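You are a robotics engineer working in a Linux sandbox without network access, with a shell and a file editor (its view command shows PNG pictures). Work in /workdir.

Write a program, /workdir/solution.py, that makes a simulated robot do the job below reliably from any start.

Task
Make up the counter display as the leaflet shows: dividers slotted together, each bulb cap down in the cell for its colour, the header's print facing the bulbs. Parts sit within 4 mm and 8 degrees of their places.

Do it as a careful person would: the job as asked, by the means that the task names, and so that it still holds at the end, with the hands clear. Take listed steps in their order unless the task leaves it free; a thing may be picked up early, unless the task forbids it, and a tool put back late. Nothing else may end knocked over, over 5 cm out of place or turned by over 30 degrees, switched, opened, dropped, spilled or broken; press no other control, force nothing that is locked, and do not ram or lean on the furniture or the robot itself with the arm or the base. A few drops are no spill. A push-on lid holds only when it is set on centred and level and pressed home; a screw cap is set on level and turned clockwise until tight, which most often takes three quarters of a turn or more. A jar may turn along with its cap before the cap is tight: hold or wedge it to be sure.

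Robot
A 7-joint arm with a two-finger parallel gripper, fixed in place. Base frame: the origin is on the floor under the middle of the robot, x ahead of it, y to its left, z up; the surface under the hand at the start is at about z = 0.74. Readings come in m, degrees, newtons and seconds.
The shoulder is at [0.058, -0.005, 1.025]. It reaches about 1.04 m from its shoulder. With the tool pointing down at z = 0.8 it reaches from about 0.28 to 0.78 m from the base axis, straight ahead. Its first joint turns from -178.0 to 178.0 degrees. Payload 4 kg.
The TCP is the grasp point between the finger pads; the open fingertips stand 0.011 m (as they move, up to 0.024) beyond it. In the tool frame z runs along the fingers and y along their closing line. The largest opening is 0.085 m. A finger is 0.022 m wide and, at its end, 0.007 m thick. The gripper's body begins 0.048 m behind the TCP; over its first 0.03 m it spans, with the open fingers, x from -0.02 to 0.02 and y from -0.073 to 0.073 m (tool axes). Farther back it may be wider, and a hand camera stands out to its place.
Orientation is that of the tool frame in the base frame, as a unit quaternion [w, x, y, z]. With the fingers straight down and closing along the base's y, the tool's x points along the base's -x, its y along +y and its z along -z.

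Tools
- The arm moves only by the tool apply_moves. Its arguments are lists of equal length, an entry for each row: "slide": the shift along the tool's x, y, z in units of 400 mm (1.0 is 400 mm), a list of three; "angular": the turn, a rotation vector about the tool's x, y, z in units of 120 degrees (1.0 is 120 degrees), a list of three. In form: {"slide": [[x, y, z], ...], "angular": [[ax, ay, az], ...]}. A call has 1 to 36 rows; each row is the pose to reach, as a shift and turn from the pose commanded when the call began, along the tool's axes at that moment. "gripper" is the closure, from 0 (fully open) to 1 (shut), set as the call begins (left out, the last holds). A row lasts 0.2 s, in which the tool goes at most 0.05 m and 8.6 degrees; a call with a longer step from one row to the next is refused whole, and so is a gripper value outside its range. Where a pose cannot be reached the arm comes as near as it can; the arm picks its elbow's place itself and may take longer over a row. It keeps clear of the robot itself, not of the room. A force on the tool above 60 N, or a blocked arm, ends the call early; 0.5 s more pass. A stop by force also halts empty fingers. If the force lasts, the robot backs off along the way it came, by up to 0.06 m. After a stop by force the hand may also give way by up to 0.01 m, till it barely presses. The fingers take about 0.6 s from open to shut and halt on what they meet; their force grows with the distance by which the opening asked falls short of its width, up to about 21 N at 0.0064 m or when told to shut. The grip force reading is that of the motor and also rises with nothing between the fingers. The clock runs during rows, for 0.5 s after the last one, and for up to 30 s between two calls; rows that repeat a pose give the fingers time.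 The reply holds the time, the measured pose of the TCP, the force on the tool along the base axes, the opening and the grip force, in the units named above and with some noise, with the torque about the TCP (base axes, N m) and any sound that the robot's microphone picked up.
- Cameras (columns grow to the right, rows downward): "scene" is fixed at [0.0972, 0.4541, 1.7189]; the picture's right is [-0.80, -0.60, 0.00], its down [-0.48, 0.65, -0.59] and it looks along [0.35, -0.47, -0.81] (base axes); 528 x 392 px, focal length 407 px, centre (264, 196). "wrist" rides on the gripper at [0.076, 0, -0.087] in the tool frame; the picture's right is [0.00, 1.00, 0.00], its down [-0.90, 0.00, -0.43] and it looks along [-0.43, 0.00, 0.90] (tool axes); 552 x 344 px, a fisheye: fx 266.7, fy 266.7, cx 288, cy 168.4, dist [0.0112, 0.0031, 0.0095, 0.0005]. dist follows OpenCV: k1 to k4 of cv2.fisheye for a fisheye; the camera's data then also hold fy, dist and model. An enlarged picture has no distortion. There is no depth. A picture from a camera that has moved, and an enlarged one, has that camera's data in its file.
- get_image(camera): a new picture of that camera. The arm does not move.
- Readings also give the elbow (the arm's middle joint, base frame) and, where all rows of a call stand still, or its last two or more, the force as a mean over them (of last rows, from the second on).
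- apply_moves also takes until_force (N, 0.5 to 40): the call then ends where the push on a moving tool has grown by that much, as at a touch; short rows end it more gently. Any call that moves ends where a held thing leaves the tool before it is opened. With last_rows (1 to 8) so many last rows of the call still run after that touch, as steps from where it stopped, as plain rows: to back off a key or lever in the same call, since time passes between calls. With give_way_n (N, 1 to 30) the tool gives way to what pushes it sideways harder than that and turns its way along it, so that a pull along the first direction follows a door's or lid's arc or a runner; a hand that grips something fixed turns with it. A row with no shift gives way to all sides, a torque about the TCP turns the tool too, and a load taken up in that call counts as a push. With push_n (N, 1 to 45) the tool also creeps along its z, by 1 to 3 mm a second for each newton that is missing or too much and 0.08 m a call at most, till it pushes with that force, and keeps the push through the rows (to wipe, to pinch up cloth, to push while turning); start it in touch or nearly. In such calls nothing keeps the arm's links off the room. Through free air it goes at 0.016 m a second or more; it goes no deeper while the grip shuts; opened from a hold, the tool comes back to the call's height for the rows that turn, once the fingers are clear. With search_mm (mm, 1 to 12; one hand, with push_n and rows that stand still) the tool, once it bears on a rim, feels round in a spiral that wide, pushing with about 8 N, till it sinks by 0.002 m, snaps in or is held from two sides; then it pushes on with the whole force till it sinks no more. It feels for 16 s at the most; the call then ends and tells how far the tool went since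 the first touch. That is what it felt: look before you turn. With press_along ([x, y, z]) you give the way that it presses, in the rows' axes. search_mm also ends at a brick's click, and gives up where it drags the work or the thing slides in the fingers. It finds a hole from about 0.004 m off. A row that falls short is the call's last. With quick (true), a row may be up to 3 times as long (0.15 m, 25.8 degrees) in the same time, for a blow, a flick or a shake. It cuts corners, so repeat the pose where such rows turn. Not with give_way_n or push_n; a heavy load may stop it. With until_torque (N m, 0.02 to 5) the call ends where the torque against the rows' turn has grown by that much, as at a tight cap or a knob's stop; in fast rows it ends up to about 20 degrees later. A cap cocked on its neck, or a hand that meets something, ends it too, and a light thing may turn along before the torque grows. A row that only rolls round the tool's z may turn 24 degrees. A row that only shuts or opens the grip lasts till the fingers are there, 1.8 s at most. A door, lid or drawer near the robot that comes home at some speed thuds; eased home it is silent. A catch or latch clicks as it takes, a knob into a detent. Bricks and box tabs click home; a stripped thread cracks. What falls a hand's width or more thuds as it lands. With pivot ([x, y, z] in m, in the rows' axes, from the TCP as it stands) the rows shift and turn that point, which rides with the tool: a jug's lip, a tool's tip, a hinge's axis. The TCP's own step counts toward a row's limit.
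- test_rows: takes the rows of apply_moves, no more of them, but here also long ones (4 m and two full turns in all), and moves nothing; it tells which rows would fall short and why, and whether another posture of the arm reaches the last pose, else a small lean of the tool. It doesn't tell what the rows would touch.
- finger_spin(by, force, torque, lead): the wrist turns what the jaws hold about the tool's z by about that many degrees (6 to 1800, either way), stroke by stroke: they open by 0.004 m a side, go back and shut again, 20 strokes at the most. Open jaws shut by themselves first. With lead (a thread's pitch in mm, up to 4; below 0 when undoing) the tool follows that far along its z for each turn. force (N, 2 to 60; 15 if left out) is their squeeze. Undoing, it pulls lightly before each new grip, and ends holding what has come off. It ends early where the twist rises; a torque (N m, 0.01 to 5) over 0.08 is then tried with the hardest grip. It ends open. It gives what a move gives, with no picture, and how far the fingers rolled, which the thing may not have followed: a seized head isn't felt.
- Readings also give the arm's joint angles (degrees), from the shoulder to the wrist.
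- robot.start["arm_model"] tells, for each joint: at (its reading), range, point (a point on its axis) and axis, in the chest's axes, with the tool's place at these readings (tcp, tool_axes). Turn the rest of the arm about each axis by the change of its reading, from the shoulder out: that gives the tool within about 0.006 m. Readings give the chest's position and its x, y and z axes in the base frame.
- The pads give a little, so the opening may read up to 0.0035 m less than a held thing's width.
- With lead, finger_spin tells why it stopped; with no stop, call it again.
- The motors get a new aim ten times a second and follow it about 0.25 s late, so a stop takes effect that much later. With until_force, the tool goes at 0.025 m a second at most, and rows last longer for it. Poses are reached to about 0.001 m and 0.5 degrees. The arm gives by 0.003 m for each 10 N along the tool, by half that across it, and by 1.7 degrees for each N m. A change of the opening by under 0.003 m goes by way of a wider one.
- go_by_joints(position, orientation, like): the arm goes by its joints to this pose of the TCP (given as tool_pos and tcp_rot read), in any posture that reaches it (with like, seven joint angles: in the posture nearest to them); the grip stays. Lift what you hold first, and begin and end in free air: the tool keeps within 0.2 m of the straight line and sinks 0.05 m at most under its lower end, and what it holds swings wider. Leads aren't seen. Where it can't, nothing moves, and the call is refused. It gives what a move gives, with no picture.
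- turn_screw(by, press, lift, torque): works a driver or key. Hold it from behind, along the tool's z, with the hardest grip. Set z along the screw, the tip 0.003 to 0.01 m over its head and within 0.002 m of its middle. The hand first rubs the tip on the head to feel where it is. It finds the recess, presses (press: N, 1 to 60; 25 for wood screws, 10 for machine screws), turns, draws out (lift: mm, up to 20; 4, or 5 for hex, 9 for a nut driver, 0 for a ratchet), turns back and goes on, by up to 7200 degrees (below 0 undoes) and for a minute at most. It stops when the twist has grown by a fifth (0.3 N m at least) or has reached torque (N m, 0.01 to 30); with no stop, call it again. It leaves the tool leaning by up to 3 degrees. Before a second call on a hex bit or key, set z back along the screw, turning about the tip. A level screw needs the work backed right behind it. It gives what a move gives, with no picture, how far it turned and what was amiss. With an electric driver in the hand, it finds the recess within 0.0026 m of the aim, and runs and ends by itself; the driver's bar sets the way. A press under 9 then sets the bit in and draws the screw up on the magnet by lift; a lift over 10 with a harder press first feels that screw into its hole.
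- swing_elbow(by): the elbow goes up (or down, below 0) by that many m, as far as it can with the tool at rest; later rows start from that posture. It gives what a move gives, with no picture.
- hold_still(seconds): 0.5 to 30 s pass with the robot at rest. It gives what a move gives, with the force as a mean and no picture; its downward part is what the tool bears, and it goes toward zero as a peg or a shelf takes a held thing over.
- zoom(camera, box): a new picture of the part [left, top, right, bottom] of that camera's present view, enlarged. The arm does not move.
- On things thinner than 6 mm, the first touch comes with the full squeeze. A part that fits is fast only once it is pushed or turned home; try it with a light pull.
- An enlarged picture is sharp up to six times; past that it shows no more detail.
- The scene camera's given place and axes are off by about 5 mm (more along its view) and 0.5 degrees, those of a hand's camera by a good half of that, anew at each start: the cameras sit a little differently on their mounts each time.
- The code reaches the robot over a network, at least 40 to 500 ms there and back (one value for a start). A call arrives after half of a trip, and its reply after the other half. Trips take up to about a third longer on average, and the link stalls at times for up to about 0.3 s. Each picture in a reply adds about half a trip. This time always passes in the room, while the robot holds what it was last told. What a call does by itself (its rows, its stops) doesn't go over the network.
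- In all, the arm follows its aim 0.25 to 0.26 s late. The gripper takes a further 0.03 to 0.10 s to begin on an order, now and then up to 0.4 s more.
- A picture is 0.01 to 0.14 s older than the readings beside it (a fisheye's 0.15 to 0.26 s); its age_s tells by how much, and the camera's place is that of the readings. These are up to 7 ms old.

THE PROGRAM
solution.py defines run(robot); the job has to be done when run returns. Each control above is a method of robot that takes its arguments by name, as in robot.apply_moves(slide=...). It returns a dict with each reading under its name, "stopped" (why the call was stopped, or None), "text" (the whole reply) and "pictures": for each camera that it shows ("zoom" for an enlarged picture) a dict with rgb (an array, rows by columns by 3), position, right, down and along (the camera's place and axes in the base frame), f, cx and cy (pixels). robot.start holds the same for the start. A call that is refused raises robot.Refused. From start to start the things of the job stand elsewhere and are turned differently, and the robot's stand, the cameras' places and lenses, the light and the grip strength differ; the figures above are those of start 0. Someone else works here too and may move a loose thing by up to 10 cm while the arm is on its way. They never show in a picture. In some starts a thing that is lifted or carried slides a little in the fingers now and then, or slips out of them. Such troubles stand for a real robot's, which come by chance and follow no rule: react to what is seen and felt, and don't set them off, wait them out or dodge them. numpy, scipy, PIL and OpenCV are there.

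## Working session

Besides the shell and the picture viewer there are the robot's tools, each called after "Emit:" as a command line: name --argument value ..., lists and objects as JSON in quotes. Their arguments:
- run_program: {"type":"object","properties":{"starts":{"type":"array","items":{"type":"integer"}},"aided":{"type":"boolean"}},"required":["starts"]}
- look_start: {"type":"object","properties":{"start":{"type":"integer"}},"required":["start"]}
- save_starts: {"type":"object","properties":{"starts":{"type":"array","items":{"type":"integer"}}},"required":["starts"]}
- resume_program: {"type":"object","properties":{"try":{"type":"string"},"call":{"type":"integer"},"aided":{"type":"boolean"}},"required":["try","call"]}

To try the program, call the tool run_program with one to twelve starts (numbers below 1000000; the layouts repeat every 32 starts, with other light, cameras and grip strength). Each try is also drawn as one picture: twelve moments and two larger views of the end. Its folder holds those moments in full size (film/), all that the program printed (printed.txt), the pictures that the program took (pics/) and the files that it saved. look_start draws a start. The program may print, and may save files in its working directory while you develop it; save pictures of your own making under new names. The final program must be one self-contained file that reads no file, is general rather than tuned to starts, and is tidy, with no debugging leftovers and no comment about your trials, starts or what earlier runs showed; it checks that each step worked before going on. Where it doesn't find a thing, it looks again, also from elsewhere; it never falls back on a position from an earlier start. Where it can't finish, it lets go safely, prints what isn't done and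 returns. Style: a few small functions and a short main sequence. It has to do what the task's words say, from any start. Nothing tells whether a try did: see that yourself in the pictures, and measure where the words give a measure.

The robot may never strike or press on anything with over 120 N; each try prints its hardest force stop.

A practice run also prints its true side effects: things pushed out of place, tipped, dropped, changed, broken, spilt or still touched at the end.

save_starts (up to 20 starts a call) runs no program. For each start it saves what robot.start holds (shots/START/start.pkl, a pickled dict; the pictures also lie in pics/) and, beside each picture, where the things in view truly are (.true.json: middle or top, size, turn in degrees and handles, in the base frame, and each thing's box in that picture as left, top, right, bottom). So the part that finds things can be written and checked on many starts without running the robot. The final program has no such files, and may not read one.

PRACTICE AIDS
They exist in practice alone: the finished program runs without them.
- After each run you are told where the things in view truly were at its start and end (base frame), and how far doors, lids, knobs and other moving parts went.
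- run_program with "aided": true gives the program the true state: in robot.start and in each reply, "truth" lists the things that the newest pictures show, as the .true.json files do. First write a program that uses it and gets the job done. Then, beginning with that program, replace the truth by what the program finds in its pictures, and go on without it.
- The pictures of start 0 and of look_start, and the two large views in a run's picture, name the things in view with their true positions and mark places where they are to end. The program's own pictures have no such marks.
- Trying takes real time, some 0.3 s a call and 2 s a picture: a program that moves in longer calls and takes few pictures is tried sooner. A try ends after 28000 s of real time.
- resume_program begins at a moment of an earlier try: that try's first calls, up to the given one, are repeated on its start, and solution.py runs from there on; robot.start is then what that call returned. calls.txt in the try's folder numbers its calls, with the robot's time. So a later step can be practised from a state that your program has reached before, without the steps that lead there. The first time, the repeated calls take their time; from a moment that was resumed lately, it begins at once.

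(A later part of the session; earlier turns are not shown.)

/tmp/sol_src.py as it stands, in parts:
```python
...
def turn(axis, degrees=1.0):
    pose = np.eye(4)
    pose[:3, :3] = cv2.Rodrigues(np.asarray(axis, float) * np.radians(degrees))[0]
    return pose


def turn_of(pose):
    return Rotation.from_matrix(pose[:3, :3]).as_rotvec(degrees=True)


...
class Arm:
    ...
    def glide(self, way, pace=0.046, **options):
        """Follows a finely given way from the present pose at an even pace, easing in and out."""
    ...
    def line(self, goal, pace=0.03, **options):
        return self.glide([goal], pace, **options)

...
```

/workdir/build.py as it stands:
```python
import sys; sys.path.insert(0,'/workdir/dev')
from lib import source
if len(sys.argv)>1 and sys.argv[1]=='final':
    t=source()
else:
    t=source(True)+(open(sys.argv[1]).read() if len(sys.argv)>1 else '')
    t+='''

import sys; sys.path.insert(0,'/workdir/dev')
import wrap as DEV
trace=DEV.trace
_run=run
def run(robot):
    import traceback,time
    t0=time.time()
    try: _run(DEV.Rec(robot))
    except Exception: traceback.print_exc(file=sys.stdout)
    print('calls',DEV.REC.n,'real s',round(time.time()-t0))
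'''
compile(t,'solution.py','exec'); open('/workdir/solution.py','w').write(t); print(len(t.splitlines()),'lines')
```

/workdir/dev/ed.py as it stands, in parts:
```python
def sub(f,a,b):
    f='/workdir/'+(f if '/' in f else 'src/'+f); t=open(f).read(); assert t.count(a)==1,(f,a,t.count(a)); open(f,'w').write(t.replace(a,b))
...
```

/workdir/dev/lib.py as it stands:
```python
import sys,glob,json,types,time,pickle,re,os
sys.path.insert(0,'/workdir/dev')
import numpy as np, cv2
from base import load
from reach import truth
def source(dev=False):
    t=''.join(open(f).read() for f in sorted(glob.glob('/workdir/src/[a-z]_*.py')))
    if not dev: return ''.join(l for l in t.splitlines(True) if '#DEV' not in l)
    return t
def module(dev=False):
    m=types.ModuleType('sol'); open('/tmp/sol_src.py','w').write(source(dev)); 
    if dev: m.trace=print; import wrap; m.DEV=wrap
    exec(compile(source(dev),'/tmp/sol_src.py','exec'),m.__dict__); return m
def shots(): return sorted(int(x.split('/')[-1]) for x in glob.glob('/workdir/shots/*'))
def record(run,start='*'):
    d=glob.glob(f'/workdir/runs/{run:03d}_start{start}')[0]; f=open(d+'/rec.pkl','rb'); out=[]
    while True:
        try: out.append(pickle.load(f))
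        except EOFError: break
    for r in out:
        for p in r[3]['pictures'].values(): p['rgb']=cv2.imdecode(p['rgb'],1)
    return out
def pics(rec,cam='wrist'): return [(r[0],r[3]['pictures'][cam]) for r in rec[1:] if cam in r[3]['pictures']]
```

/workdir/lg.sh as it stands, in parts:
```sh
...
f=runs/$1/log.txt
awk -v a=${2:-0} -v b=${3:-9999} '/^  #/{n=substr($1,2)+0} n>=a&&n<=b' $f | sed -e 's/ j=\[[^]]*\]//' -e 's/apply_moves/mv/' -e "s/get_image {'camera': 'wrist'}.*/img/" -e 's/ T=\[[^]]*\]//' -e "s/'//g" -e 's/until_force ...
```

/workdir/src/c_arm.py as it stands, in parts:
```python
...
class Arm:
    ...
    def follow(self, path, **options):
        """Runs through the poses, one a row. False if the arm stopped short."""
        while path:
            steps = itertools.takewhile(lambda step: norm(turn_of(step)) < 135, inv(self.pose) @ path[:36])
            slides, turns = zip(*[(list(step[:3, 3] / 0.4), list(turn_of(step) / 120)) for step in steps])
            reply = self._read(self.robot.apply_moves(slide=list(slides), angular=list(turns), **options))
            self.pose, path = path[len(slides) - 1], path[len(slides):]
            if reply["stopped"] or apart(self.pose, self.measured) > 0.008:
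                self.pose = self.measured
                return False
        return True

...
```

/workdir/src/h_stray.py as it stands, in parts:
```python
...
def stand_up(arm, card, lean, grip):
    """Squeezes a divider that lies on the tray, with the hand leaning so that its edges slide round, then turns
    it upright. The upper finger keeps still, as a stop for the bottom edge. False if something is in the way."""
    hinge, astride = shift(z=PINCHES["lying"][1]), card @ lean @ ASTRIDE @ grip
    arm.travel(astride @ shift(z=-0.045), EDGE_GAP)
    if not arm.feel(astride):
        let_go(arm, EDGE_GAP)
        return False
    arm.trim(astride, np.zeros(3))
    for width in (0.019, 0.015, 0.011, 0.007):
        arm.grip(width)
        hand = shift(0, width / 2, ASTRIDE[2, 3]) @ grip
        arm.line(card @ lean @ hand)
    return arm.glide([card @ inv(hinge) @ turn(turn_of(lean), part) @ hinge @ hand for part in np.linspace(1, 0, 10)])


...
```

Emit:
run_program --starts '[1019,1006,1003,1010]' --aided true

```text
start 1019: the program ran to its end; ended at 585 s after 248 calls; force stops 0; side effects: none; picture: runs/067_start1019/film.png
truly, at the start (base frame, m): display tray middle [0.263, 0.509, 0.769], turned 45.0 degrees; long divider middle [0.054, 0.736, 0.761], turned -58.0 degrees; long divider middle [0.09, 0.758, 0.761], turned -58.0 degrees; short divider middle [-0.053, 0.67, 0.761], turned -58.0 degrees; short divider middle [-0.017, 0.692, 0.761], turned -58.0 degrees; short divider middle [0.019, 0.714, 0.761], turned -58.0 degrees; header card middle [0.124, 0.778, 0.823], turned -58.0 degrees; yellow party bulb middle [0.631, 0.09, 0.776], turned 81.0 degrees; blue party bulb middle [0.493, 0.035, 0.776], turned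 -35.0 degrees; green party bulb middle [0.729, 0.224, 0.776], turned -161.0 degrees; red party bulb middle [0.375, 0.394, 0.776], turned -90.0 degrees; blue party bulb middle [0.546, 0.412, 0.776], turned -43.0 degrees; green party bulb middle [0.306, 0.334, 0.776], turned 32.0 degrees; red party bulb middle [0.416, 0.122, 0.776], turned -99.0 degrees; yellow party bulb middle [0.638, 0.373, 0.776], turned -5.0 degrees; green party bulb middle [0.503, 0.152, 0.78], turned -45.0 degrees
truly, at the end (base frame, m): display tray middle [0.262, 0.51, 0.769], turned 45.0 degrees; long divider middle [0.242, 0.53, 0.775], turned -135.0 degrees; long divider middle [0.286, 0.486, 0.775], turned -135.0 degrees; short divider middle [0.308, 0.552, 0.775], turned -45.0 degrees; short divider middle [0.264, 0.508, 0.775], turned 135.0 degrees; short divider middle [0.22, 0.464, 0.775], turned -45.0 degrees; header card middle [0.133, 0.784, 0.823], turned -59.0 degrees; yellow party bulb middle [0.631, 0.09, 0.776], turned 81.0 degrees; green party bulb middle [0.729, 0.224, 0.776], turned -161.0 degrees; red party bulb middle [0.375, 0.394, 0.776], turned -90.0 degrees; green party bulb middle [0.306, 0.334, 0.776], turned 32.0 degrees; red party bulb middle [0.416, 0.122, 0.776], turned -99.0 degrees; yellow party bulb middle [0.638, 0.373, 0.776], turned -5.0 degrees; red party bulb middle [0.027, 0.463, 0.776], turned -155.0 degrees; yellow party bulb middle [0.297, 0.23, 0.776], turned -114.0 degrees; blue party bulb middle [0.154, 0.351, 0.776], turned -20.0 degrees
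Going after a long divider again: staged.
Going after a long divider again: staged.
Going after a short divider again: staged.
Going after a short divider again: staged.
Going after a short divider again: staged.
DONE 5
calls 248 real s 479

start 1006: the program ran to its end; ended at 713 s after 345 calls; force stops 0; side effects: none; picture: runs/067_start1006/film.png
truly, at the start (base frame, m): display tray middle [0.382, 0.456, 0.769], turned 45.0 degrees; long divider middle [0.166, 0.707, 0.761], turned -24.0 degrees; long divider middle [0.183, 0.745, 0.761], turned -24.0 degrees; short divider middle [0.116, 0.591, 0.761], turned -24.0 degrees; short divider middle [0.133, 0.63, 0.761], turned -24.0 degrees; short divider middle [0.15, 0.668, 0.761], turned -24.0 degrees; header card middle [0.199, 0.781, 0.823], turned -24.0 degrees; yellow party bulb middle [0.598, 0.312, 0.776], turned 72.0 degrees; blue party bulb middle [0.732, 0.099, 0.776], turned 112.0 degrees; green party bulb middle [0.726, 0.32, 0.776], turned 100.0 degrees; red party bulb middle [0.665, -0.001, 0.776], turned -103.0 degrees; blue party bulb middle [0.573, 0.169, 0.78], turned -45.0 degrees; green party bulb middle [0.495, 0.058, 0.776], turned -51.0 degrees; red party bulb middle [0.158, 0.42, 0.776], turned -32.0 degrees; yellow party bulb middle [0.23, 0.295, 0.776], turned -20.0 degrees; green party bulb middle [0.406, 0.251, 0.776], turned -44.0 degrees
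truly, at the end (base frame, m): display tray middle [0.38, 0.454, 0.769], turned 45.0 degrees; long divider middle [0.362, 0.474, 0.775], turned -135.0 degrees; long divider middle [0.406, 0.43, 0.775], turned -135.0 degrees; short divider middle [0.428, 0.495, 0.775], turned -45.0 degrees; short divider middle [0.34, 0.408, 0.775], turned -45.0 degrees; header card middle [0.201, 0.78, 0.823], turned -24.0 degrees; yellow party bulb middle [0.598, 0.312, 0.776], turned 72.0 degrees; blue party bulb middle [0.732, 0.099, 0.776], turned 112.0 degrees; green party bulb middle [0.726, 0.32, 0.776], turned 100.0 degrees; red party bulb middle [0.665, -0.001, 0.776], turned -103.0 degrees; green party bulb middle [0.495, 0.058, 0.776], turned -51.0 degrees; red party bulb middle [0.158, 0.42, 0.776], turned -32.0 degrees; yellow party bulb middle [0.23, 0.295, 0.776], turned -20.0 degrees; green party bulb middle [0.406, 0.251, 0.776], turned -44.0 degrees; yellow party bulb middle [0.413, 0.081, 0.776], turned -36.0 degrees; blue party bulb middle [0.3, 0.261, 0.776], turned -48.0 degrees
Going after a long divider again: staged.
Going after a long divider again: staged.
Going after a short divider again: staged.
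Going after a short divider again: staged.
Going after a short divider again: staged.
DONE 5
calls 294 real s 598

start 1003: the program ran to its end; ended at 1054 s after 464 calls; force stops 0; side effects: none; picture: runs/067_start1003/film.png
truly, at the start (base frame, m): display tray middle [0.497, -0.012, 0.769], turned -91.0 degrees; long divider middle [0.475, 0.305, 0.761], turned -91.0 degrees; long divider middle [0.517, 0.304, 0.761], turned -91.0 degrees; short divider middle [0.349, 0.307, 0.761], turned -91.0 degrees; short divider middle [0.391, 0.307, 0.761], turned -91.0 degrees; short divider middle [0.433, 0.306, 0.761], turned -91.0 degrees; header card middle [0.557, 0.304, 0.823], turned -91.0 degrees; yellow party bulb middle [0.678, -0.091, 0.776], turned 7.0 degrees; blue party bulb middle [0.658, -0.478, 0.776], turned -133.0 degrees; green party bulb middle [0.336, -0.322, 0.776], turned 159.0 degrees; red party bulb middle [0.688, -0.188, 0.776], turned 160.0 degrees; blue party bulb middle [0.259, -0.043, 0.776], turned -128.0 degrees; green party bulb middle [0.331, -0.14, 0.776], turned -59.0 degrees; red party bulb middle [0.681, 0.076, 0.776], turned 25.0 degrees; yellow party bulb middle [0.387, -0.484, 0.776], turned -114.0 degrees; green party bulb middle [0.544, -0.503, 0.776], turned 74.0 degrees
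truly, at the end (base frame, m): display tray middle [0.495, -0.012, 0.769], turned -91.0 degrees; long divider middle [0.523, -0.011, 0.775], turned -91.0 degrees; long divider middle [0.461, -0.011, 0.775], turned 89.0 degrees; short divider middle [0.491, -0.011, 0.775], turned 179.0 degrees; short divider middle [0.477, -0.044, 0.801], turned 9.0 degrees; short divider middle [0.493, 0.051, 0.775], turned 179.0 degrees; header card middle [0.561, 0.306, 0.823], turned -91.0 degrees; yellow party bulb middle [0.678, -0.091, 0.776], turned 7.0 degrees; blue party bulb middle [0.658, -0.478, 0.776], turned -133.0 degrees; green party bulb middle [0.336, -0.322, 0.776], turned 159.0 degrees; red party bulb middle [0.688, -0.188, 0.776], turned 160.0 degrees; blue party bulb middle [0.259, -0.043, 0.776], turned -128.0 degrees; green party bulb middle [0.331, -0.14, 0.776], turned -59.0 degrees; red party bulb middle [0.681, 0.076, 0.776], turned 25.0 degrees; yellow party bulb middle [0.387, -0.484, 0.776], turned -114.0 degrees; green party bulb middle [0.544, -0.503, 0.776], turned 74.0 degrees
Going after a long divider again: staged.
Going after a long divider again: staged.
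Going after a short divider again: staged.
Going after a short divider again: staged.
UNFINISHED a short divider could not be taken
DONE 4
calls 464 real s 892

start 1010: the program ran to its end; ended at 511 s after 242 calls; force stops 0; side effects: none; picture: runs/067_start1010/film.png
truly, at the start (base frame, m): display tray middle [0.438, 0.421, 0.769], turned 46.0 degrees; long divider middle [0.217, 0.582, 0.761], turned -41.0 degrees; long divider middle [0.244, 0.613, 0.761], turned -41.0 degrees; short divider middle [0.135, 0.486, 0.761], turned -41.0 degrees; short divider middle [0.162, 0.518, 0.761], turned -41.0 degrees; short divider middle [0.189, 0.55, 0.761], turned -41.0 degrees; header card middle [0.27, 0.644, 0.823], turned -41.0 degrees; yellow party bulb middle [0.676, 0.062, 0.776], turned -101.0 degrees; blue party bulb middle [0.657, 0.378, 0.776], turned 124.0 degrees; green party bulb middle [0.587, 0.029, 0.776], turned -109.0 degrees; red party bulb middle [0.238, 0.297, 0.776], turned -70.0 degrees; blue party bulb middle [0.573, 0.169, 0.78], turned -45.0 degrees; green party bulb middle [0.489, 0.048, 0.776], turned -83.0 degrees; red party bulb middle [0.431, 0.115, 0.776], turned 98.0 degrees; yellow party bulb middle [0.306, 0.254, 0.776], turned 79.0 degrees; green party bulb middle [0.354, 0.198, 0.776], turned -139.0 degrees
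truly, at the end (base frame, m): display tray middle [0.439, 0.421, 0.769], turned 46.0 degrees; long divider middle [0.419, 0.441, 0.775], turned 46.0 degrees; long divider middle [0.463, 0.398, 0.775], turned 46.0 degrees; short divider middle [0.484, 0.464, 0.775], turned -44.0 degrees; short divider middle [0.441, 0.419, 0.775], turned -44.0 degrees; short divider middle [0.398, 0.374, 0.775], turned -44.0 degrees; header card middle [0.27, 0.643, 0.823], turned -41.0 degrees; yellow party bulb middle [0.676, 0.062, 0.776], turned -101.0 degrees; blue party bulb middle [0.657, 0.378, 0.776], turned 124.0 degrees; green party bulb middle [0.587, 0.029, 0.776], turned -109.0 degrees; red party bulb middle [0.238, 0.297, 0.776], turned -70.0 degrees; blue party bulb middle [0.573, 0.169, 0.78], turned -45.0 degrees; green party bulb middle [0.489, 0.048, 0.776], turned -83.0 degrees; red party bulb middle [0.431, 0.115, 0.776], turned 98.0 degrees; yellow party bulb middle [0.306, 0.254, 0.776], turned 79.0 degrees; green party bulb middle [0.354, 0.198, 0.776], turned -139.0 degrees
Going after a long divider again: staged.
Going after a long divider again: staged.
Going after a short divider again: staged.
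Going after a short divider again: staged.
Going after a short divider again: staged.
DONE 5
calls 242 real s 429
```

```bash
cd /workdir; grep -n -E "NOTE|GRIP|TRUE strip" runs/067_start1003/log.txt | sed 's/np.float64//g' | cut -c1-210 | tail -42 | head -34; ls runs/067_start1006/film | tail -3
```

```text
159:NOTE higher look 0.26
160:NOTE higher look 0.27
161:NOTE higher look 0.28
166:NOTE strip 0.84 [0.538 0.304 0.759] top toward 0 slope -2.8
167:   TRUE strip err mm [-2.8  1.2 -4.2] {'name': 'long divider', 'centre': [0.539, 0.307, 0.755], 'size': [0.254, 0.003, 0.026], 'yaw': -91.0, 'tilt': 62, 'foot_top_z': [0.748, 0.763]}
168:GRIP ((0.06499999999999997), 180, 0, -45, 0) 32.79384933648384
169:GRIP ((0.124), 16, 24, 180, 0) 33.25838332049975
170:NOTE edge plan ((0.124), 16, 24, 180, 0) [12.4, 17.6, 3.3, 0.0, 0.0, 0.0]
177:NOTE edge grip off [ 0.0005 -0.001   0.0003]
185:NOTE flipped
192:NOTE strip 0.78 [ 0.491 -0.067  0.791] top toward -83 slope -4.3
193:   TRUE strip err mm [ 1.2  0.2 -1.3] {'name': 'long divider', 'centre': [0.49, -0.067, 0.79], 'size': [0.254, 0.003, 0.026], 'yaw': 7.0, 'tilt': 89, 'foot_top_z': [0.777, 0.803]}
194:GRIP ((-0.065), 0, 0, -45, 0) 33.51248273371267
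221:NOTE pressed 0 4
234:GRIP (-0.014, 0, 0, 0, 180) 2.990270859461009
244:NOTE test drop short divider 0.0
247:NOTE card slipped
264:GRIP (-0.014, 0, 0, 0, 180) 2.9841846953520843
295:GRIP (-0.014, 0, 0, 0, 180) 2.794836521551227
305:NOTE test drop short divider 0.007
308:NOTE card slipped
317:NOTE strip 0.87 [0.407 0.301 0.757] top toward 0 slope 0.8
318:   TRUE strip err mm [ 1.8  0.2 -2.8] {'name': 'short divider', 'centre': [0.407, 0.299, 0.754], 'size': [0.184, 0.003, 0.026], 'yaw': -91.0, 'tilt': 112, 'foot_top_z': [0.748, 0.76]}
319:GRIP (0.014, 180, 0, -45, 0) 66.9967756692087
320:GRIP ((0.089), 0, 12, 180, 2) 9.3807372956131
321:NOTE edge plan ((0.089), 0, 12, 180, 2) [8.9, 0.0, 0.5, 0.0, 0.0, 0.0]
324:NOTE edge grip off [-0.0011  0.0001 -0.0003]
333:NOTE flipped
340:NOTE strip 0.86 [ 0.475 -0.038  0.791] top toward 96 slope -3.1
341:   TRUE strip err mm [-1.7 -0.7 -2.2] {'name': 'short divider', 'centre': [0.473, -0.039, 0.789], 'size': [0.184, 0.003, 0.026], 'yaw': 7.0, 'tilt': 90, 'foot_top_z': [0.788, 0.791]}
342:GRIP (-0.062, 0, 0, -45, 180) 58.91985583717129
394:GRIP (-0.014, 0, 0, 0, 180) 2.785448233654976
426:GRIP (-0.014, 0, 0, 0, 180) 2.5355640419269827
471:GRIP (-0.014, 0, 0, 0, 180) 2.726370941411049
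09_461s.png
10_577s.png
11_713s.png
```

View /workdir/runs/067_start1006/film.png

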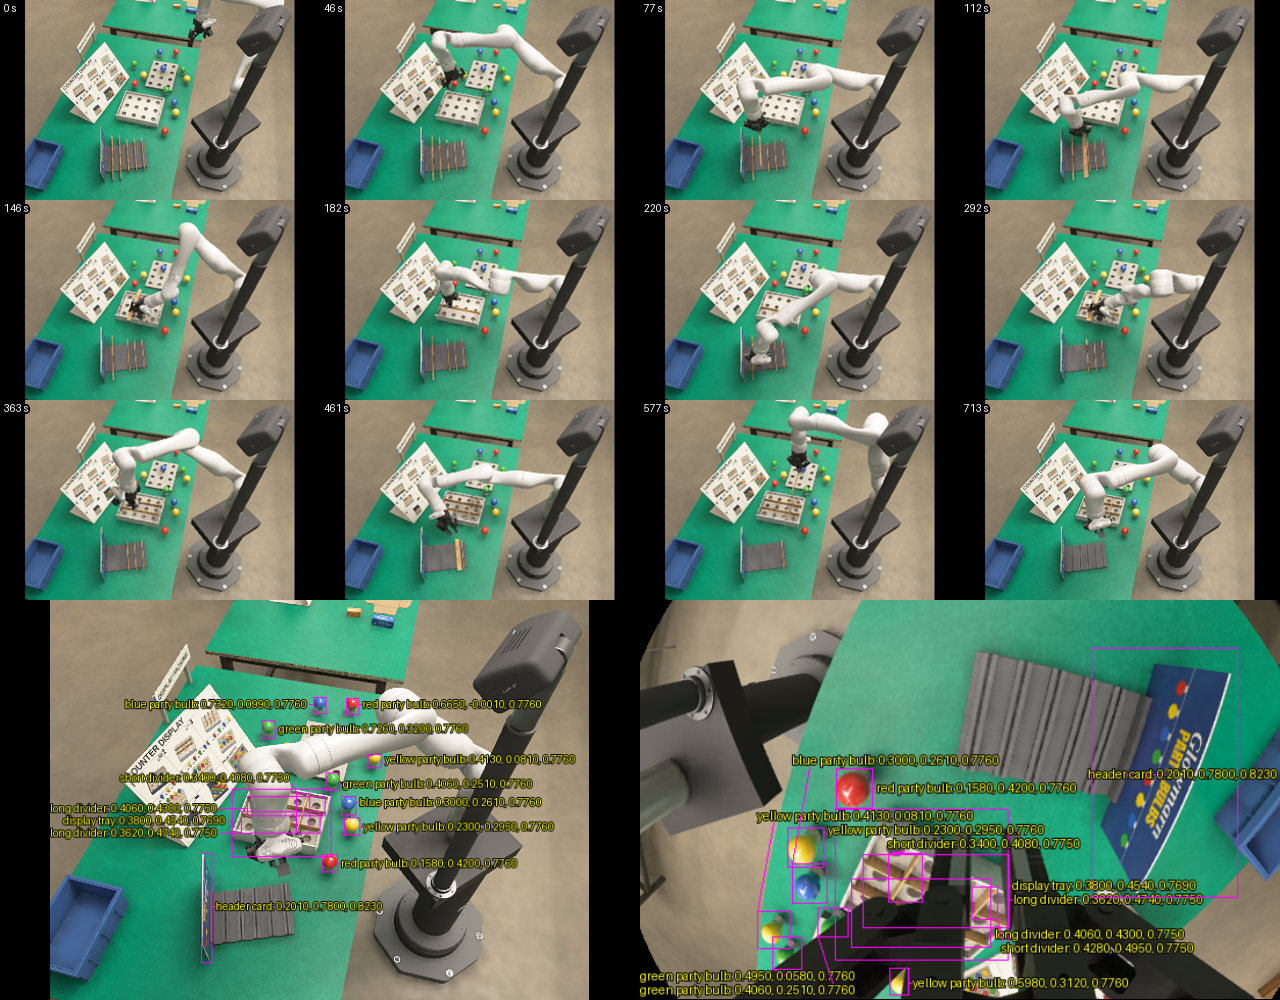

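```bash
cd /workdir; sed -n 341,372p runs/067_start1003/log.txt | sed 's/np.float64//g; s/ T=\[[^]]*\]//; s/apply_moves/mv/' | cut -c1-230
```

```text
   TRUE strip err mm [-1.7 -0.7 -2.2] {'name': 'short divider', 'centre': [0.473, -0.039, 0.789], 'size': [0.184, 0.003, 0.026], 'yaw': 7.0, 'tilt': 90, 'foot_top_z': [0.788, 0.791]}
GRIP (-0.062, 0, 0, -45, 180) 58.91985583717129
  #196 mv {'gripper': 0.635, 'rows': 21} t=399.2 p=[0.4097, -0.0079, 0.8299] F=[-0.6, 0.6, 0.0] w=0.0308 g=0.0 j=[3, 51, -44, 117, 66, 83, 95]  
  #197 mv {'until_force': 4.0, 'rows': 10} t=401.8 p=[0.4117, -0.0367, 0.7981] F=[-0.4, 0.5, 0.1] w=0.0308 g=0.1 j=[1, 54, -40, 120, 72, 79, 92]  
  #198 mv {'rows': 2} t=402.8 p=[0.412, -0.0364, 0.797] F=[0.1, 0.6, -0.5] w=0.0308 g=0.1 j=[1, 54, -40, 120, 72, 79, 92]  
  #199 mv {'rows': 2} t=403.7 p=[0.413, -0.0375, 0.7976] F=[-0.2, -0.5, 0.1] w=0.0308 g=0.1 j=[1, 54, -40, 120, 72, 79, 92]  
  #200 mv {'gripper': 0.776, 'rows': 1} t=404.7 p=[0.413, -0.0375, 0.7976] F=[0.7, -0.2, 0.5] w=0.0189 g=0.1 j=[1, 54, -40, 120, 72, 79, 92]  
  #201 mv {'rows': 4} t=406.0 p=[0.4118, -0.0368, 0.7974] F=[-0.3, -0.1, 0.3] w=0.0189 g=0.1 j=[1, 54, -40, 120, 72, 79, 92]  
  #202 mv {'gripper': 0.824, 'rows': 1} t=407.0 p=[0.4118, -0.0368, 0.7974] F=[0.3, 0.2, 0.6] w=0.0146 g=0.1 j=[1, 54, -40, 120, 72, 79, 92]  
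  #203 mv {'rows': 4} t=408.4 p=[0.4122, -0.0383, 0.7996] F=[-0.5, 0.2, -0.4] w=0.0146 g=0.0 j=[1, 54, -40, 120, 72, 79, 92]  
  #204 mv {'gripper': 0.871, 'rows': 1} t=409.4 p=[0.4132, -0.0389, 0.7997] F=[-0.4, 0.2, -0.5] w=0.0114 g=0.6 j=[1, 54, -40, 120, 72, 79, 92]  
  #205 mv {'rows': 4} t=410.7 p=[0.4127, -0.04, 0.8007] F=[-0.5, 0.0, 0.1] w=0.0108 g=0.1 j=[0, 54, -40, 120, 72, 79, 93]  
  #206 mv {'gripper': 0.918, 'rows': 1} t=411.7 p=[0.4127, -0.0401, 0.8016] F=[0.0, -1.4, 2.2] w=0.0071 g=3.1 j=[1, 54, -40, 120, 72, 79, 93]  
  #207 mv {'rows': 4} t=413.1 p=[0.4129, -0.0406, 0.8019] F=[-0.6, 0.0, 2.4] w=0.0069 g=1.3 j=[1, 54, -40, 120, 72, 79, 93]  
  #208 mv {'rows': 9} t=415.1 p=[0.4133, -0.0525, 0.8111] F=[0.3, 0.6, 0.8] w=0.0059 g=0.1 j=[-45, 46, -61, 122, 61, 52, 132] stopped in row 8: the held thing left the tool; the commanded pose is now the measured one stopped in ro
  #209 mv {'rows': 21} t=419.9 p=[0.4077, -0.0517, 1.0051] F=[0.5, 0.7, -1.0] w=0.0059 g=0.0 j=[-47, 14, -49, 104, 13, 68, 51]  
  #210 mv {'rows': 10} t=422.4 p=[0.4047, -0.0525, 1.0205] F=[0.1, -0.4, -0.4] w=0.0059 g=0.0 j=[-42, 11, -40, 102, 8, 70, -1]  
  #211 get_image {'camera': 'wrist'} t=None p=None F=None T=None w=None g=None j=[]  taken
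   stray 0.32863674 [0.475  0.0619 0.742 ]
  #212 mv {'rows': 18} t=428.6 p=[0.4194, -0.0519, 1.0202] F=[0.1, -0.2, 0.1] w=0.0059 g=0.0 j=[-26, 11, -20, 100, 4, 70, -130]  
  #213 mv {'rows': 7} t=430.5 p=[0.4229, -0.0509, 1.0201] F=[-0.6, -0.7, -0.3] w=0.0059 g=0.1 j=[-21, 11, -15, 100, 3, 70, -163]  
  #214 get_image {'camera': 'wrist'} t=None p=None F=None T=None w=None g=None j=[]  taken
   stray 0.5101455 [ 0.537  -0.0541  0.742 ]
  #215 mv {'rows': 18} t=436.6 p=[0.4886, -0.0542, 0.9811] F=[-0.1, 0.1, 0.1] w=0.0059 g=0.0 j=[-36, 26, -41, 93, 18, 68, -44]  
  #216 mv {'rows': 9} t=439.0 p=[0.5071, -0.0557, 0.8822] F=[0.5, -0.7, -0.8] w=0.0059 g=0.1 j=[-36, 38, -44, 98, 30, 57, -20]  
  #217 get_image {'camera': 'wrist'} t=None p=None F=None T=None w=None g=None j=[]  taken
   strip none 0.28964087
  #218 mv {'rows': 20} t=444.1 p=[0.5545, -0.0487, 0.9704] F=[0.9, -0.7, 0.4] w=0.0059 g=0.0 j=[-14, 30, -13, 82, 7, 69, -132]  
  #219 mv {'rows': 9} t=446.5 p=[0.5665, -0.0451, 0.8815] F=[0.8, -0.2, -0.9] w=0.0059 g=0.0 j=[-9, 36, -6, 88, 4, 56, -165]  
  #220 get_image {'camera': 'wrist'} t=None p=None F=None T=None w=None g=None j=[]  taken
   strip none 0.24792714
  #221 mv {'rows': 20} t=451.6 p=[0.4429, 0.2509, 1.0102] F=[-0.4, 0.1, 0.1] w=0.0059 g=0.0 j=[7, 28, -42, 85, 19, 75, -85]  
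```

```bash
cd /workdir; python - <<'E'
import sys; sys.path.insert(0,'dev')
from ed import *
sub('src/h_stray.py','''    return arm.glide([card @ inv(hinge) @ turn(turn_of(lean), part) @ hinge @ hand for part in np.linspace(1, 0, 10)])
''','''    way = [card @ inv(hinge) @ turn(turn_of(lean), share) @ hinge @ hand for share in np.linspace(1, 0, 10)]
    return arm.glide(way) or arm.line(way[-1])  # the arm halts by itself where the divider comes loose
''')
E
python build.py dev/x_drop3.py; grep -c "left the tool" runs/06[67]_*/log.txt
```

```text
1658 lines
runs/066_start1004/log.txt:0
runs/066_start1014/log.txt:1
runs/066_start1015/log.txt:1
runs/066_start1019/log.txt:1
runs/066_start1022/log.txt:1
runs/066_start1028/log.txt:0
runs/067_start1003/log.txt:1
runs/067_start1006/log.txt:0
runs/067_start1010/log.txt:0
runs/067_start1019/log.txt:1
```

Emit:
run_program --starts '[1003,1030,1008,1017]' --aided true

```text
start 1003: the program ran to its end; ended at 452 s after 234 calls; force stops 0; side effects: none; picture: runs/068_start1003/film.png
truly, at the start (base frame, m): display tray middle [0.497, -0.012, 0.769], turned -91.0 degrees; long divider middle [0.475, 0.305, 0.761], turned -91.0 degrees; long divider middle [0.517, 0.304, 0.761], turned -91.0 degrees; short divider middle [0.349, 0.307, 0.761], turned -91.0 degrees; short divider middle [0.391, 0.307, 0.761], turned -91.0 degrees; short divider middle [0.433, 0.306, 0.761], turned -91.0 degrees; header card middle [0.557, 0.304, 0.823], turned -91.0 degrees; yellow party bulb middle [0.678, -0.091, 0.776], turned 7.0 degrees; blue party bulb middle [0.658, -0.478, 0.776], turned -133.0 degrees; green party bulb middle [0.336, -0.322, 0.776], turned 159.0 degrees; red party bulb middle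 [0.688, -0.188, 0.776], turned 160.0 degrees; blue party bulb middle [0.259, -0.043, 0.776], turned -128.0 degrees; green party bulb middle [0.331, -0.14, 0.776], turned -59.0 degrees; red party bulb middle [0.681, 0.076, 0.776], turned 25.0 degrees; yellow party bulb middle [0.387, -0.484, 0.776], turned -114.0 degrees; green party bulb middle [0.544, -0.503, 0.776], turned 74.0 degrees
truly, at the end (base frame, m): display tray middle [0.495, -0.012, 0.769], turned -91.0 degrees; long divider middle [0.521, -0.013, 0.775], turned -91.0 degrees; long divider middle [0.459, -0.011, 0.775], turned -91.0 degrees; short divider middle [0.489, -0.074, 0.775], turned -1.0 degrees; short divider middle [0.491, -0.012, 0.775], turned 179.0 degrees; short divider middle [0.492, 0.05, 0.775], turned 179.0 degrees; header card middle [0.557, 0.305, 0.823], turned -91.0 degrees; yellow party bulb middle [0.678, -0.091, 0.776], turned 7.0 degrees; blue party bulb middle [0.658, -0.478, 0.776], turned -133.0 degrees; green party bulb middle [0.336, -0.322, 0.776], turned 159.0 degrees; red party bulb middle [0.688, -0.188, 0.776], turned 160.0 degrees; blue party bulb middle [0.259, -0.043, 0.776], turned -128.0 degrees; green party bulb middle [0.331, -0.14, 0.776], turned -59.0 degrees; red party bulb middle [0.681, 0.076, 0.776], turned 25.0 degrees; yellow party bulb middle [0.387, -0.484, 0.776], turned -114.0 degrees; green party bulb middle [0.544, -0.503, 0.776], turned 74.0 degrees
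Going after a long divider again: staged.
Going after a long divider again: staged.
Going after a short divider again: staged.
Going after a short divider again: staged.
Going after a short divider again: staged.
DONE 5
calls 234 real s 387

start 1030: the program ran to its end; ended at 524 s after 251 calls; force stops 0; side effects: none; picture: runs/068_start1030/film.png
truly, at the start (base frame, m): display tray middle [0.271, 0.482, 0.769], turned -47.0 degrees; long divider middle [0.081, 0.699, 0.761], turned -54.0 degrees; long divider middle [0.115, 0.724, 0.761], turned -54.0 degrees; short divider middle [-0.021, 0.625, 0.761], turned -54.0 degrees; short divider middle [0.013, 0.65, 0.761], turned -54.0 degrees; short divider middle [0.047, 0.674, 0.761], turned -54.0 degrees; header card middle [0.147, 0.747, 0.823], turned -54.0 degrees; yellow party bulb middle [0.226, 0.271, 0.776], turned -68.0 degrees; blue party bulb middle [0.466, 0.124, 0.776], turned 138.0 degrees; green party bulb middle [0.527, 0.05, 0.776], turned -175.0 degrees; red party bulb middle [0.546, 0.282, 0.78], turned 177.0 degrees; blue party bulb middle [0.481, 0.54, 0.776], turned -33.0 degrees; green party bulb middle [0.553, 0.46, 0.776], turned -106.0 degrees; red party bulb middle [0.415, 0.328, 0.78], turned -45.0 degrees; yellow party bulb middle [0.711, 0.39, 0.776], turned -151.0 degrees; green party bulb middle [0.359, 0.176, 0.776], turned -90.0 degrees
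truly, at the end (base frame, m): display tray middle [0.274, 0.48, 0.769], turned -47.0 degrees; long divider middle [0.294, 0.499, 0.775], turned 133.0 degrees; long divider middle [0.249, 0.456, 0.775], turned -47.0 degrees; short divider middle [0.313, 0.432, 0.775], turned 43.0 degrees; short divider middle [0.271, 0.478, 0.775], turned -136.0 degrees; short divider middle [0.228, 0.523, 0.775], turned 44.0 degrees; header card middle [0.149, 0.748, 0.823], turned -54.0 degrees; yellow party bulb middle [0.226, 0.271, 0.776], turned -68.0 degrees; blue party bulb middle [0.466, 0.124, 0.776], turned 138.0 degrees; green party bulb middle [0.527, 0.05, 0.776], turned -175.0 degrees; red party bulb middle [0.546, 0.282, 0.78], turned 177.0 degrees; blue party bulb middle [0.481, 0.54, 0.776], turned -33.0 degrees; green party bulb middle [0.553, 0.46, 0.776], turned -106.0 degrees; red party bulb middle [0.415, 0.328, 0.78], turned -45.0 degrees; yellow party bulb middle [0.711, 0.39, 0.776], turned -151.0 degrees; green party bulb middle [0.359, 0.176, 0.776], turned -90.0 degrees
Going after a long divider again: staged.
Going after a long divider again: staged.
Going after a short divider again: staged.
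Going after a short divider again: staged.
Going after a short divider again: staged.
DONE 5
calls 251 real s 469

start 1008: the program ran to its end; ended at 477 s after 231 calls; force stops 0; side effects: none; picture: runs/068_start1008/film.png
truly, at the start (base frame, m): display tray middle [0.251, 0.424, 0.769], turned -124.0 degrees; long divider middle [0.073, 0.684, 0.761], turned -34.0 degrees; long divider middle [0.096, 0.719, 0.761], turned -34.0 degrees; short divider middle [0.003, 0.579, 0.761], turned -34.0 degrees; short divider middle [0.026, 0.614, 0.761], turned -34.0 degrees; short divider middle [0.049, 0.649, 0.761], turned -34.0 degrees; header card middle [0.118, 0.752, 0.823], turned -34.0 degrees; yellow party bulb middle [0.374, 0.597, 0.776], turned 148.0 degrees; blue party bulb middle [0.466, 0.076, 0.776], turned 56.0 degrees; green party bulb middle [0.756, 0.342, 0.776], turned 29.0 degrees; red party bulb middle [0.611, 0.449, 0.776], turned 127.0 degrees; blue party bulb middle [0.473, 0.484, 0.776], turned 26.0 degrees; green party bulb middle [0.647, 0.062, 0.776], turned -73.0 degrees; red party bulb middle [0.654, 0.363, 0.776], turned -101.0 degrees; yellow party bulb middle [0.494, 0.248, 0.78], turned -45.0 degrees; green party bulb middle [0.551, -0.002, 0.776], turned 31.0 degrees
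truly, at the end (base frame, m): display tray middle [0.252, 0.423, 0.769], turned -125.0 degrees; long divider middle [0.275, 0.408, 0.775], turned 55.0 degrees; long divider middle [0.224, 0.443, 0.775], turned -125.0 degrees; short divider middle [0.214, 0.375, 0.775], turned -34.0 degrees; short divider middle [0.25, 0.426, 0.775], turned -35.0 degrees; short divider middle [0.285, 0.476, 0.775], turned -34.0 degrees; header card middle [0.117, 0.751, 0.823], turned -34.0 degrees; yellow party bulb middle [0.374, 0.597, 0.776], turned 148.0 degrees; blue party bulb middle [0.466, 0.076, 0.776], turned 56.0 degrees; green party bulb middle [0.756, 0.342, 0.776], turned 29.0 degrees; red party bulb middle [0.611, 0.449, 0.776], turned 127.0 degrees; blue party bulb middle [0.473, 0.484, 0.776], turned 26.0 degrees; green party bulb middle [0.647, 0.062, 0.776], turned -73.0 degrees; red party bulb middle [0.654, 0.363, 0.776], turned -101.0 degrees; yellow party bulb middle [0.494, 0.248, 0.78], turned -45.0 degrees; green party bulb middle [0.551, -0.002, 0.776], turned 31.0 degrees
Going after a long divider again: staged.
Going after a long divider again: staged.
Going after a short divider again: staged.
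Going after a short divider again: staged.
Going after a short divider again: staged.
DONE 5
calls 231 real s 405

start 1017: the program ran to its end; ended at 593 s after 283 calls; force stops 0; side effects: none; picture: runs/068_start1017/film.png
truly, at the start (base frame, m): display tray middle [0.273, 0.333, 0.769], turned -54.0 degrees; long divider middle [0.108, 0.668, 0.761], turned -56.0 degrees; long divider middle [0.143, 0.692, 0.761], turned -56.0 degrees; short divider middle [0.004, 0.597, 0.761], turned -56.0 degrees; short divider middle [0.039, 0.621, 0.761], turned -56.0 degrees; short divider middle [0.074, 0.644, 0.761], turned -56.0 degrees; header card middle [0.176, 0.714, 0.823], turned -56.0 degrees; yellow party bulb middle [0.486, 0.374, 0.776], turned 72.0 degrees; blue party bulb middle [0.649, 0.382, 0.776], turned -99.0 degrees; green party bulb middle [0.661, 0.169, 0.78], turned -45.0 degrees; red party bulb middle [0.53, 0.301, 0.78], turned -45.0 degrees; blue party bulb middle [0.396, 0.476, 0.776], turned 0.0 degrees; green party bulb middle [0.724, 0.311, 0.776], turned -116.0 degrees; red party bulb middle [0.69, 0.073, 0.776], turned 32.0 degrees; yellow party bulb middle [0.539, 0.435, 0.776], turned -76.0 degrees; green party bulb middle [0.567, -0.036, 0.776], turned 132.0 degrees
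truly, at the end (base frame, m): display tray middle [0.273, 0.333, 0.769], turned -54.0 degrees; long divider middle [0.295, 0.349, 0.775], turned 126.0 degrees; long divider middle [0.245, 0.313, 0.775], turned -54.0 degrees; short divider middle [0.307, 0.281, 0.775], turned -144.0 degrees; short divider middle [0.27, 0.331, 0.775], turned -144.0 degrees; short divider middle [0.234, 0.381, 0.775], turned 36.0 degrees; header card middle [0.18, 0.716, 0.823], turned -56.0 degrees; yellow party bulb middle [0.486, 0.374, 0.776], turned 72.0 degrees; blue party bulb middle [0.649, 0.382, 0.776], turned -99.0 degrees; green party bulb middle [0.661, 0.169, 0.78], turned -45.0 degrees; red party bulb middle [0.53, 0.301, 0.78], turned -45.0 degrees; blue party bulb middle [0.396, 0.476, 0.776], turned 0.0 degrees; green party bulb middle [0.724, 0.311, 0.776], turned -116.0 degrees; red party bulb middle [0.69, 0.073, 0.776], turned 32.0 degrees; yellow party bulb middle [0.539, 0.435, 0.776], turned -76.0 degrees; green party bulb middle [0.567, -0.036, 0.776], turned 132.0 degrees
Going after a long divider again: staged.
Going after a long divider again: staged.
Going after a short divider again: a thing slipped out of the fingers.
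Going after a short divider again: staged.
Going after a short divider again: staged.
Going after a short divider again: staged.
DONE 5
calls 283 real s 496
```

```bash
cd /workdir; python build.py final; awk 'length>120' solution.py; grep -n -i -E "DEV|trace|truth|open\(|pickle" solution.py; python -c "import ast;ast.parse(open('solution.py').read())"; md5sum solution.py; wc -l solution.py; cp solution.py /tmp/final_069.py; rm -rf /tmp/src_069; cp -r src /tmp/src_069; cat ends/052.txt | head -3 | cut -c1-600; cat dev/t_told.py
```

```text
1566 lines
4e1dba7f923d8980c7d4583ad1007c5d  solution.py
1566 solution.py
1012 T .407 .141 175; L .404 .113 .775 175; L .41 .175 .775 175; S .345 .15 .775 -95; S .407 .144 .775 -95; S .469 .139 .775 -95; H .398 .045 .819 175; Y .315 .152 .78; B .444 .203 .78; G .381 .209 .78; R .433 .08 .78; B .309 .091 .78; G .437 .141 .78; R .376 .147 .78; Y .505 .197 .78; G .494 .074 .78
1013 T .413 .106 3; L .412 .134 .775 -177; L .415 .072 .775 -177; S .476 .107 .775 -87; S .413 .104 .775 -87; S .352 .1 .775 -87; H .406 .203 .819 3; Y .506 .109 .78; B .502 .171 .78; G .381 .101 .78; R .51 .047 .78; B .386 .039 .78; G .448 .043 .78; R .379 .163 .78; Y .323 .035 .78; G .316 .159 .78
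1014 T .432 -.038 7; L .428 -.01 .775 -173; L .436 -.072 .775 -173; S .494 -.034 .775 -83; S .432 -.041 .775 -83; S .37 -.048 .775 -83; H .421 .058 .819 7; Y .525 -.03 .78; B .34 -.051 .78; G .471 -.099 .78; R .394 .017 .78; B .409 -.107 .78; G .402 -.044 .78; R .532 -.092 .78; Y .456 .024 .78; G .332 .009 .78
import sys, numpy as np
PLAN='GRYBBGRYYBGR'; C=np.array([((c-1.5)*62,(1-r)*62) for r in range(3) for c in range(4)])
for line in open(sys.argv[1]):
    s,rest=line.split(' ',1); it=[p.split() for p in rest.split(';')]
    tx,ty,ta=map(float,it[0][1:]); a=np.radians(ta); R=np.array([[np.cos(a),np.sin(a)],[-np.sin(a),np.cos(a)]])
    w={'bulb':0,'div':0,'head':0,'turn':0}; ok=True; cells=set()
    for k,*v in it[1:]:
        v=list(map(float,v)); p=R@(np.array(v[:2])-(tx,ty))*1000+(0,3.5)
        if k in 'RGBY':
            i=np.linalg.norm(C-p,axis=1).argmin(); cells.add(i); w['bulb']=max(w['bulb'],np.linalg.norm(C[i]-p)); ok&=PLAN[i]==k and abs(v[2]-.78)<.0015
        else:
            P={'L':[(0,31),(0,-31)],'S':[(0,0),(62,0),(-62,0)],'H':[(0,98.25)]}[k]
            e=np.linalg.norm(np.array(P)-p,axis=1).min(); kk='head' if k=='H' else 'div'; w[kk]=max(w[kk],e)
            d=v[3]-ta-(90 if k=='S' else 0); d=(d+180)%360-180 if k=='H' else (d+90)%180-90
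            w['turn']=max(w['turn'],abs(d)); ok&=abs(v[2]-(.819 if k=='H' else .775))<.0015
    print(s,'colours/heights ok' if ok and len(cells)==9 else 'BAD',{k:round(float(x),1) for k,x in w.items()})
```

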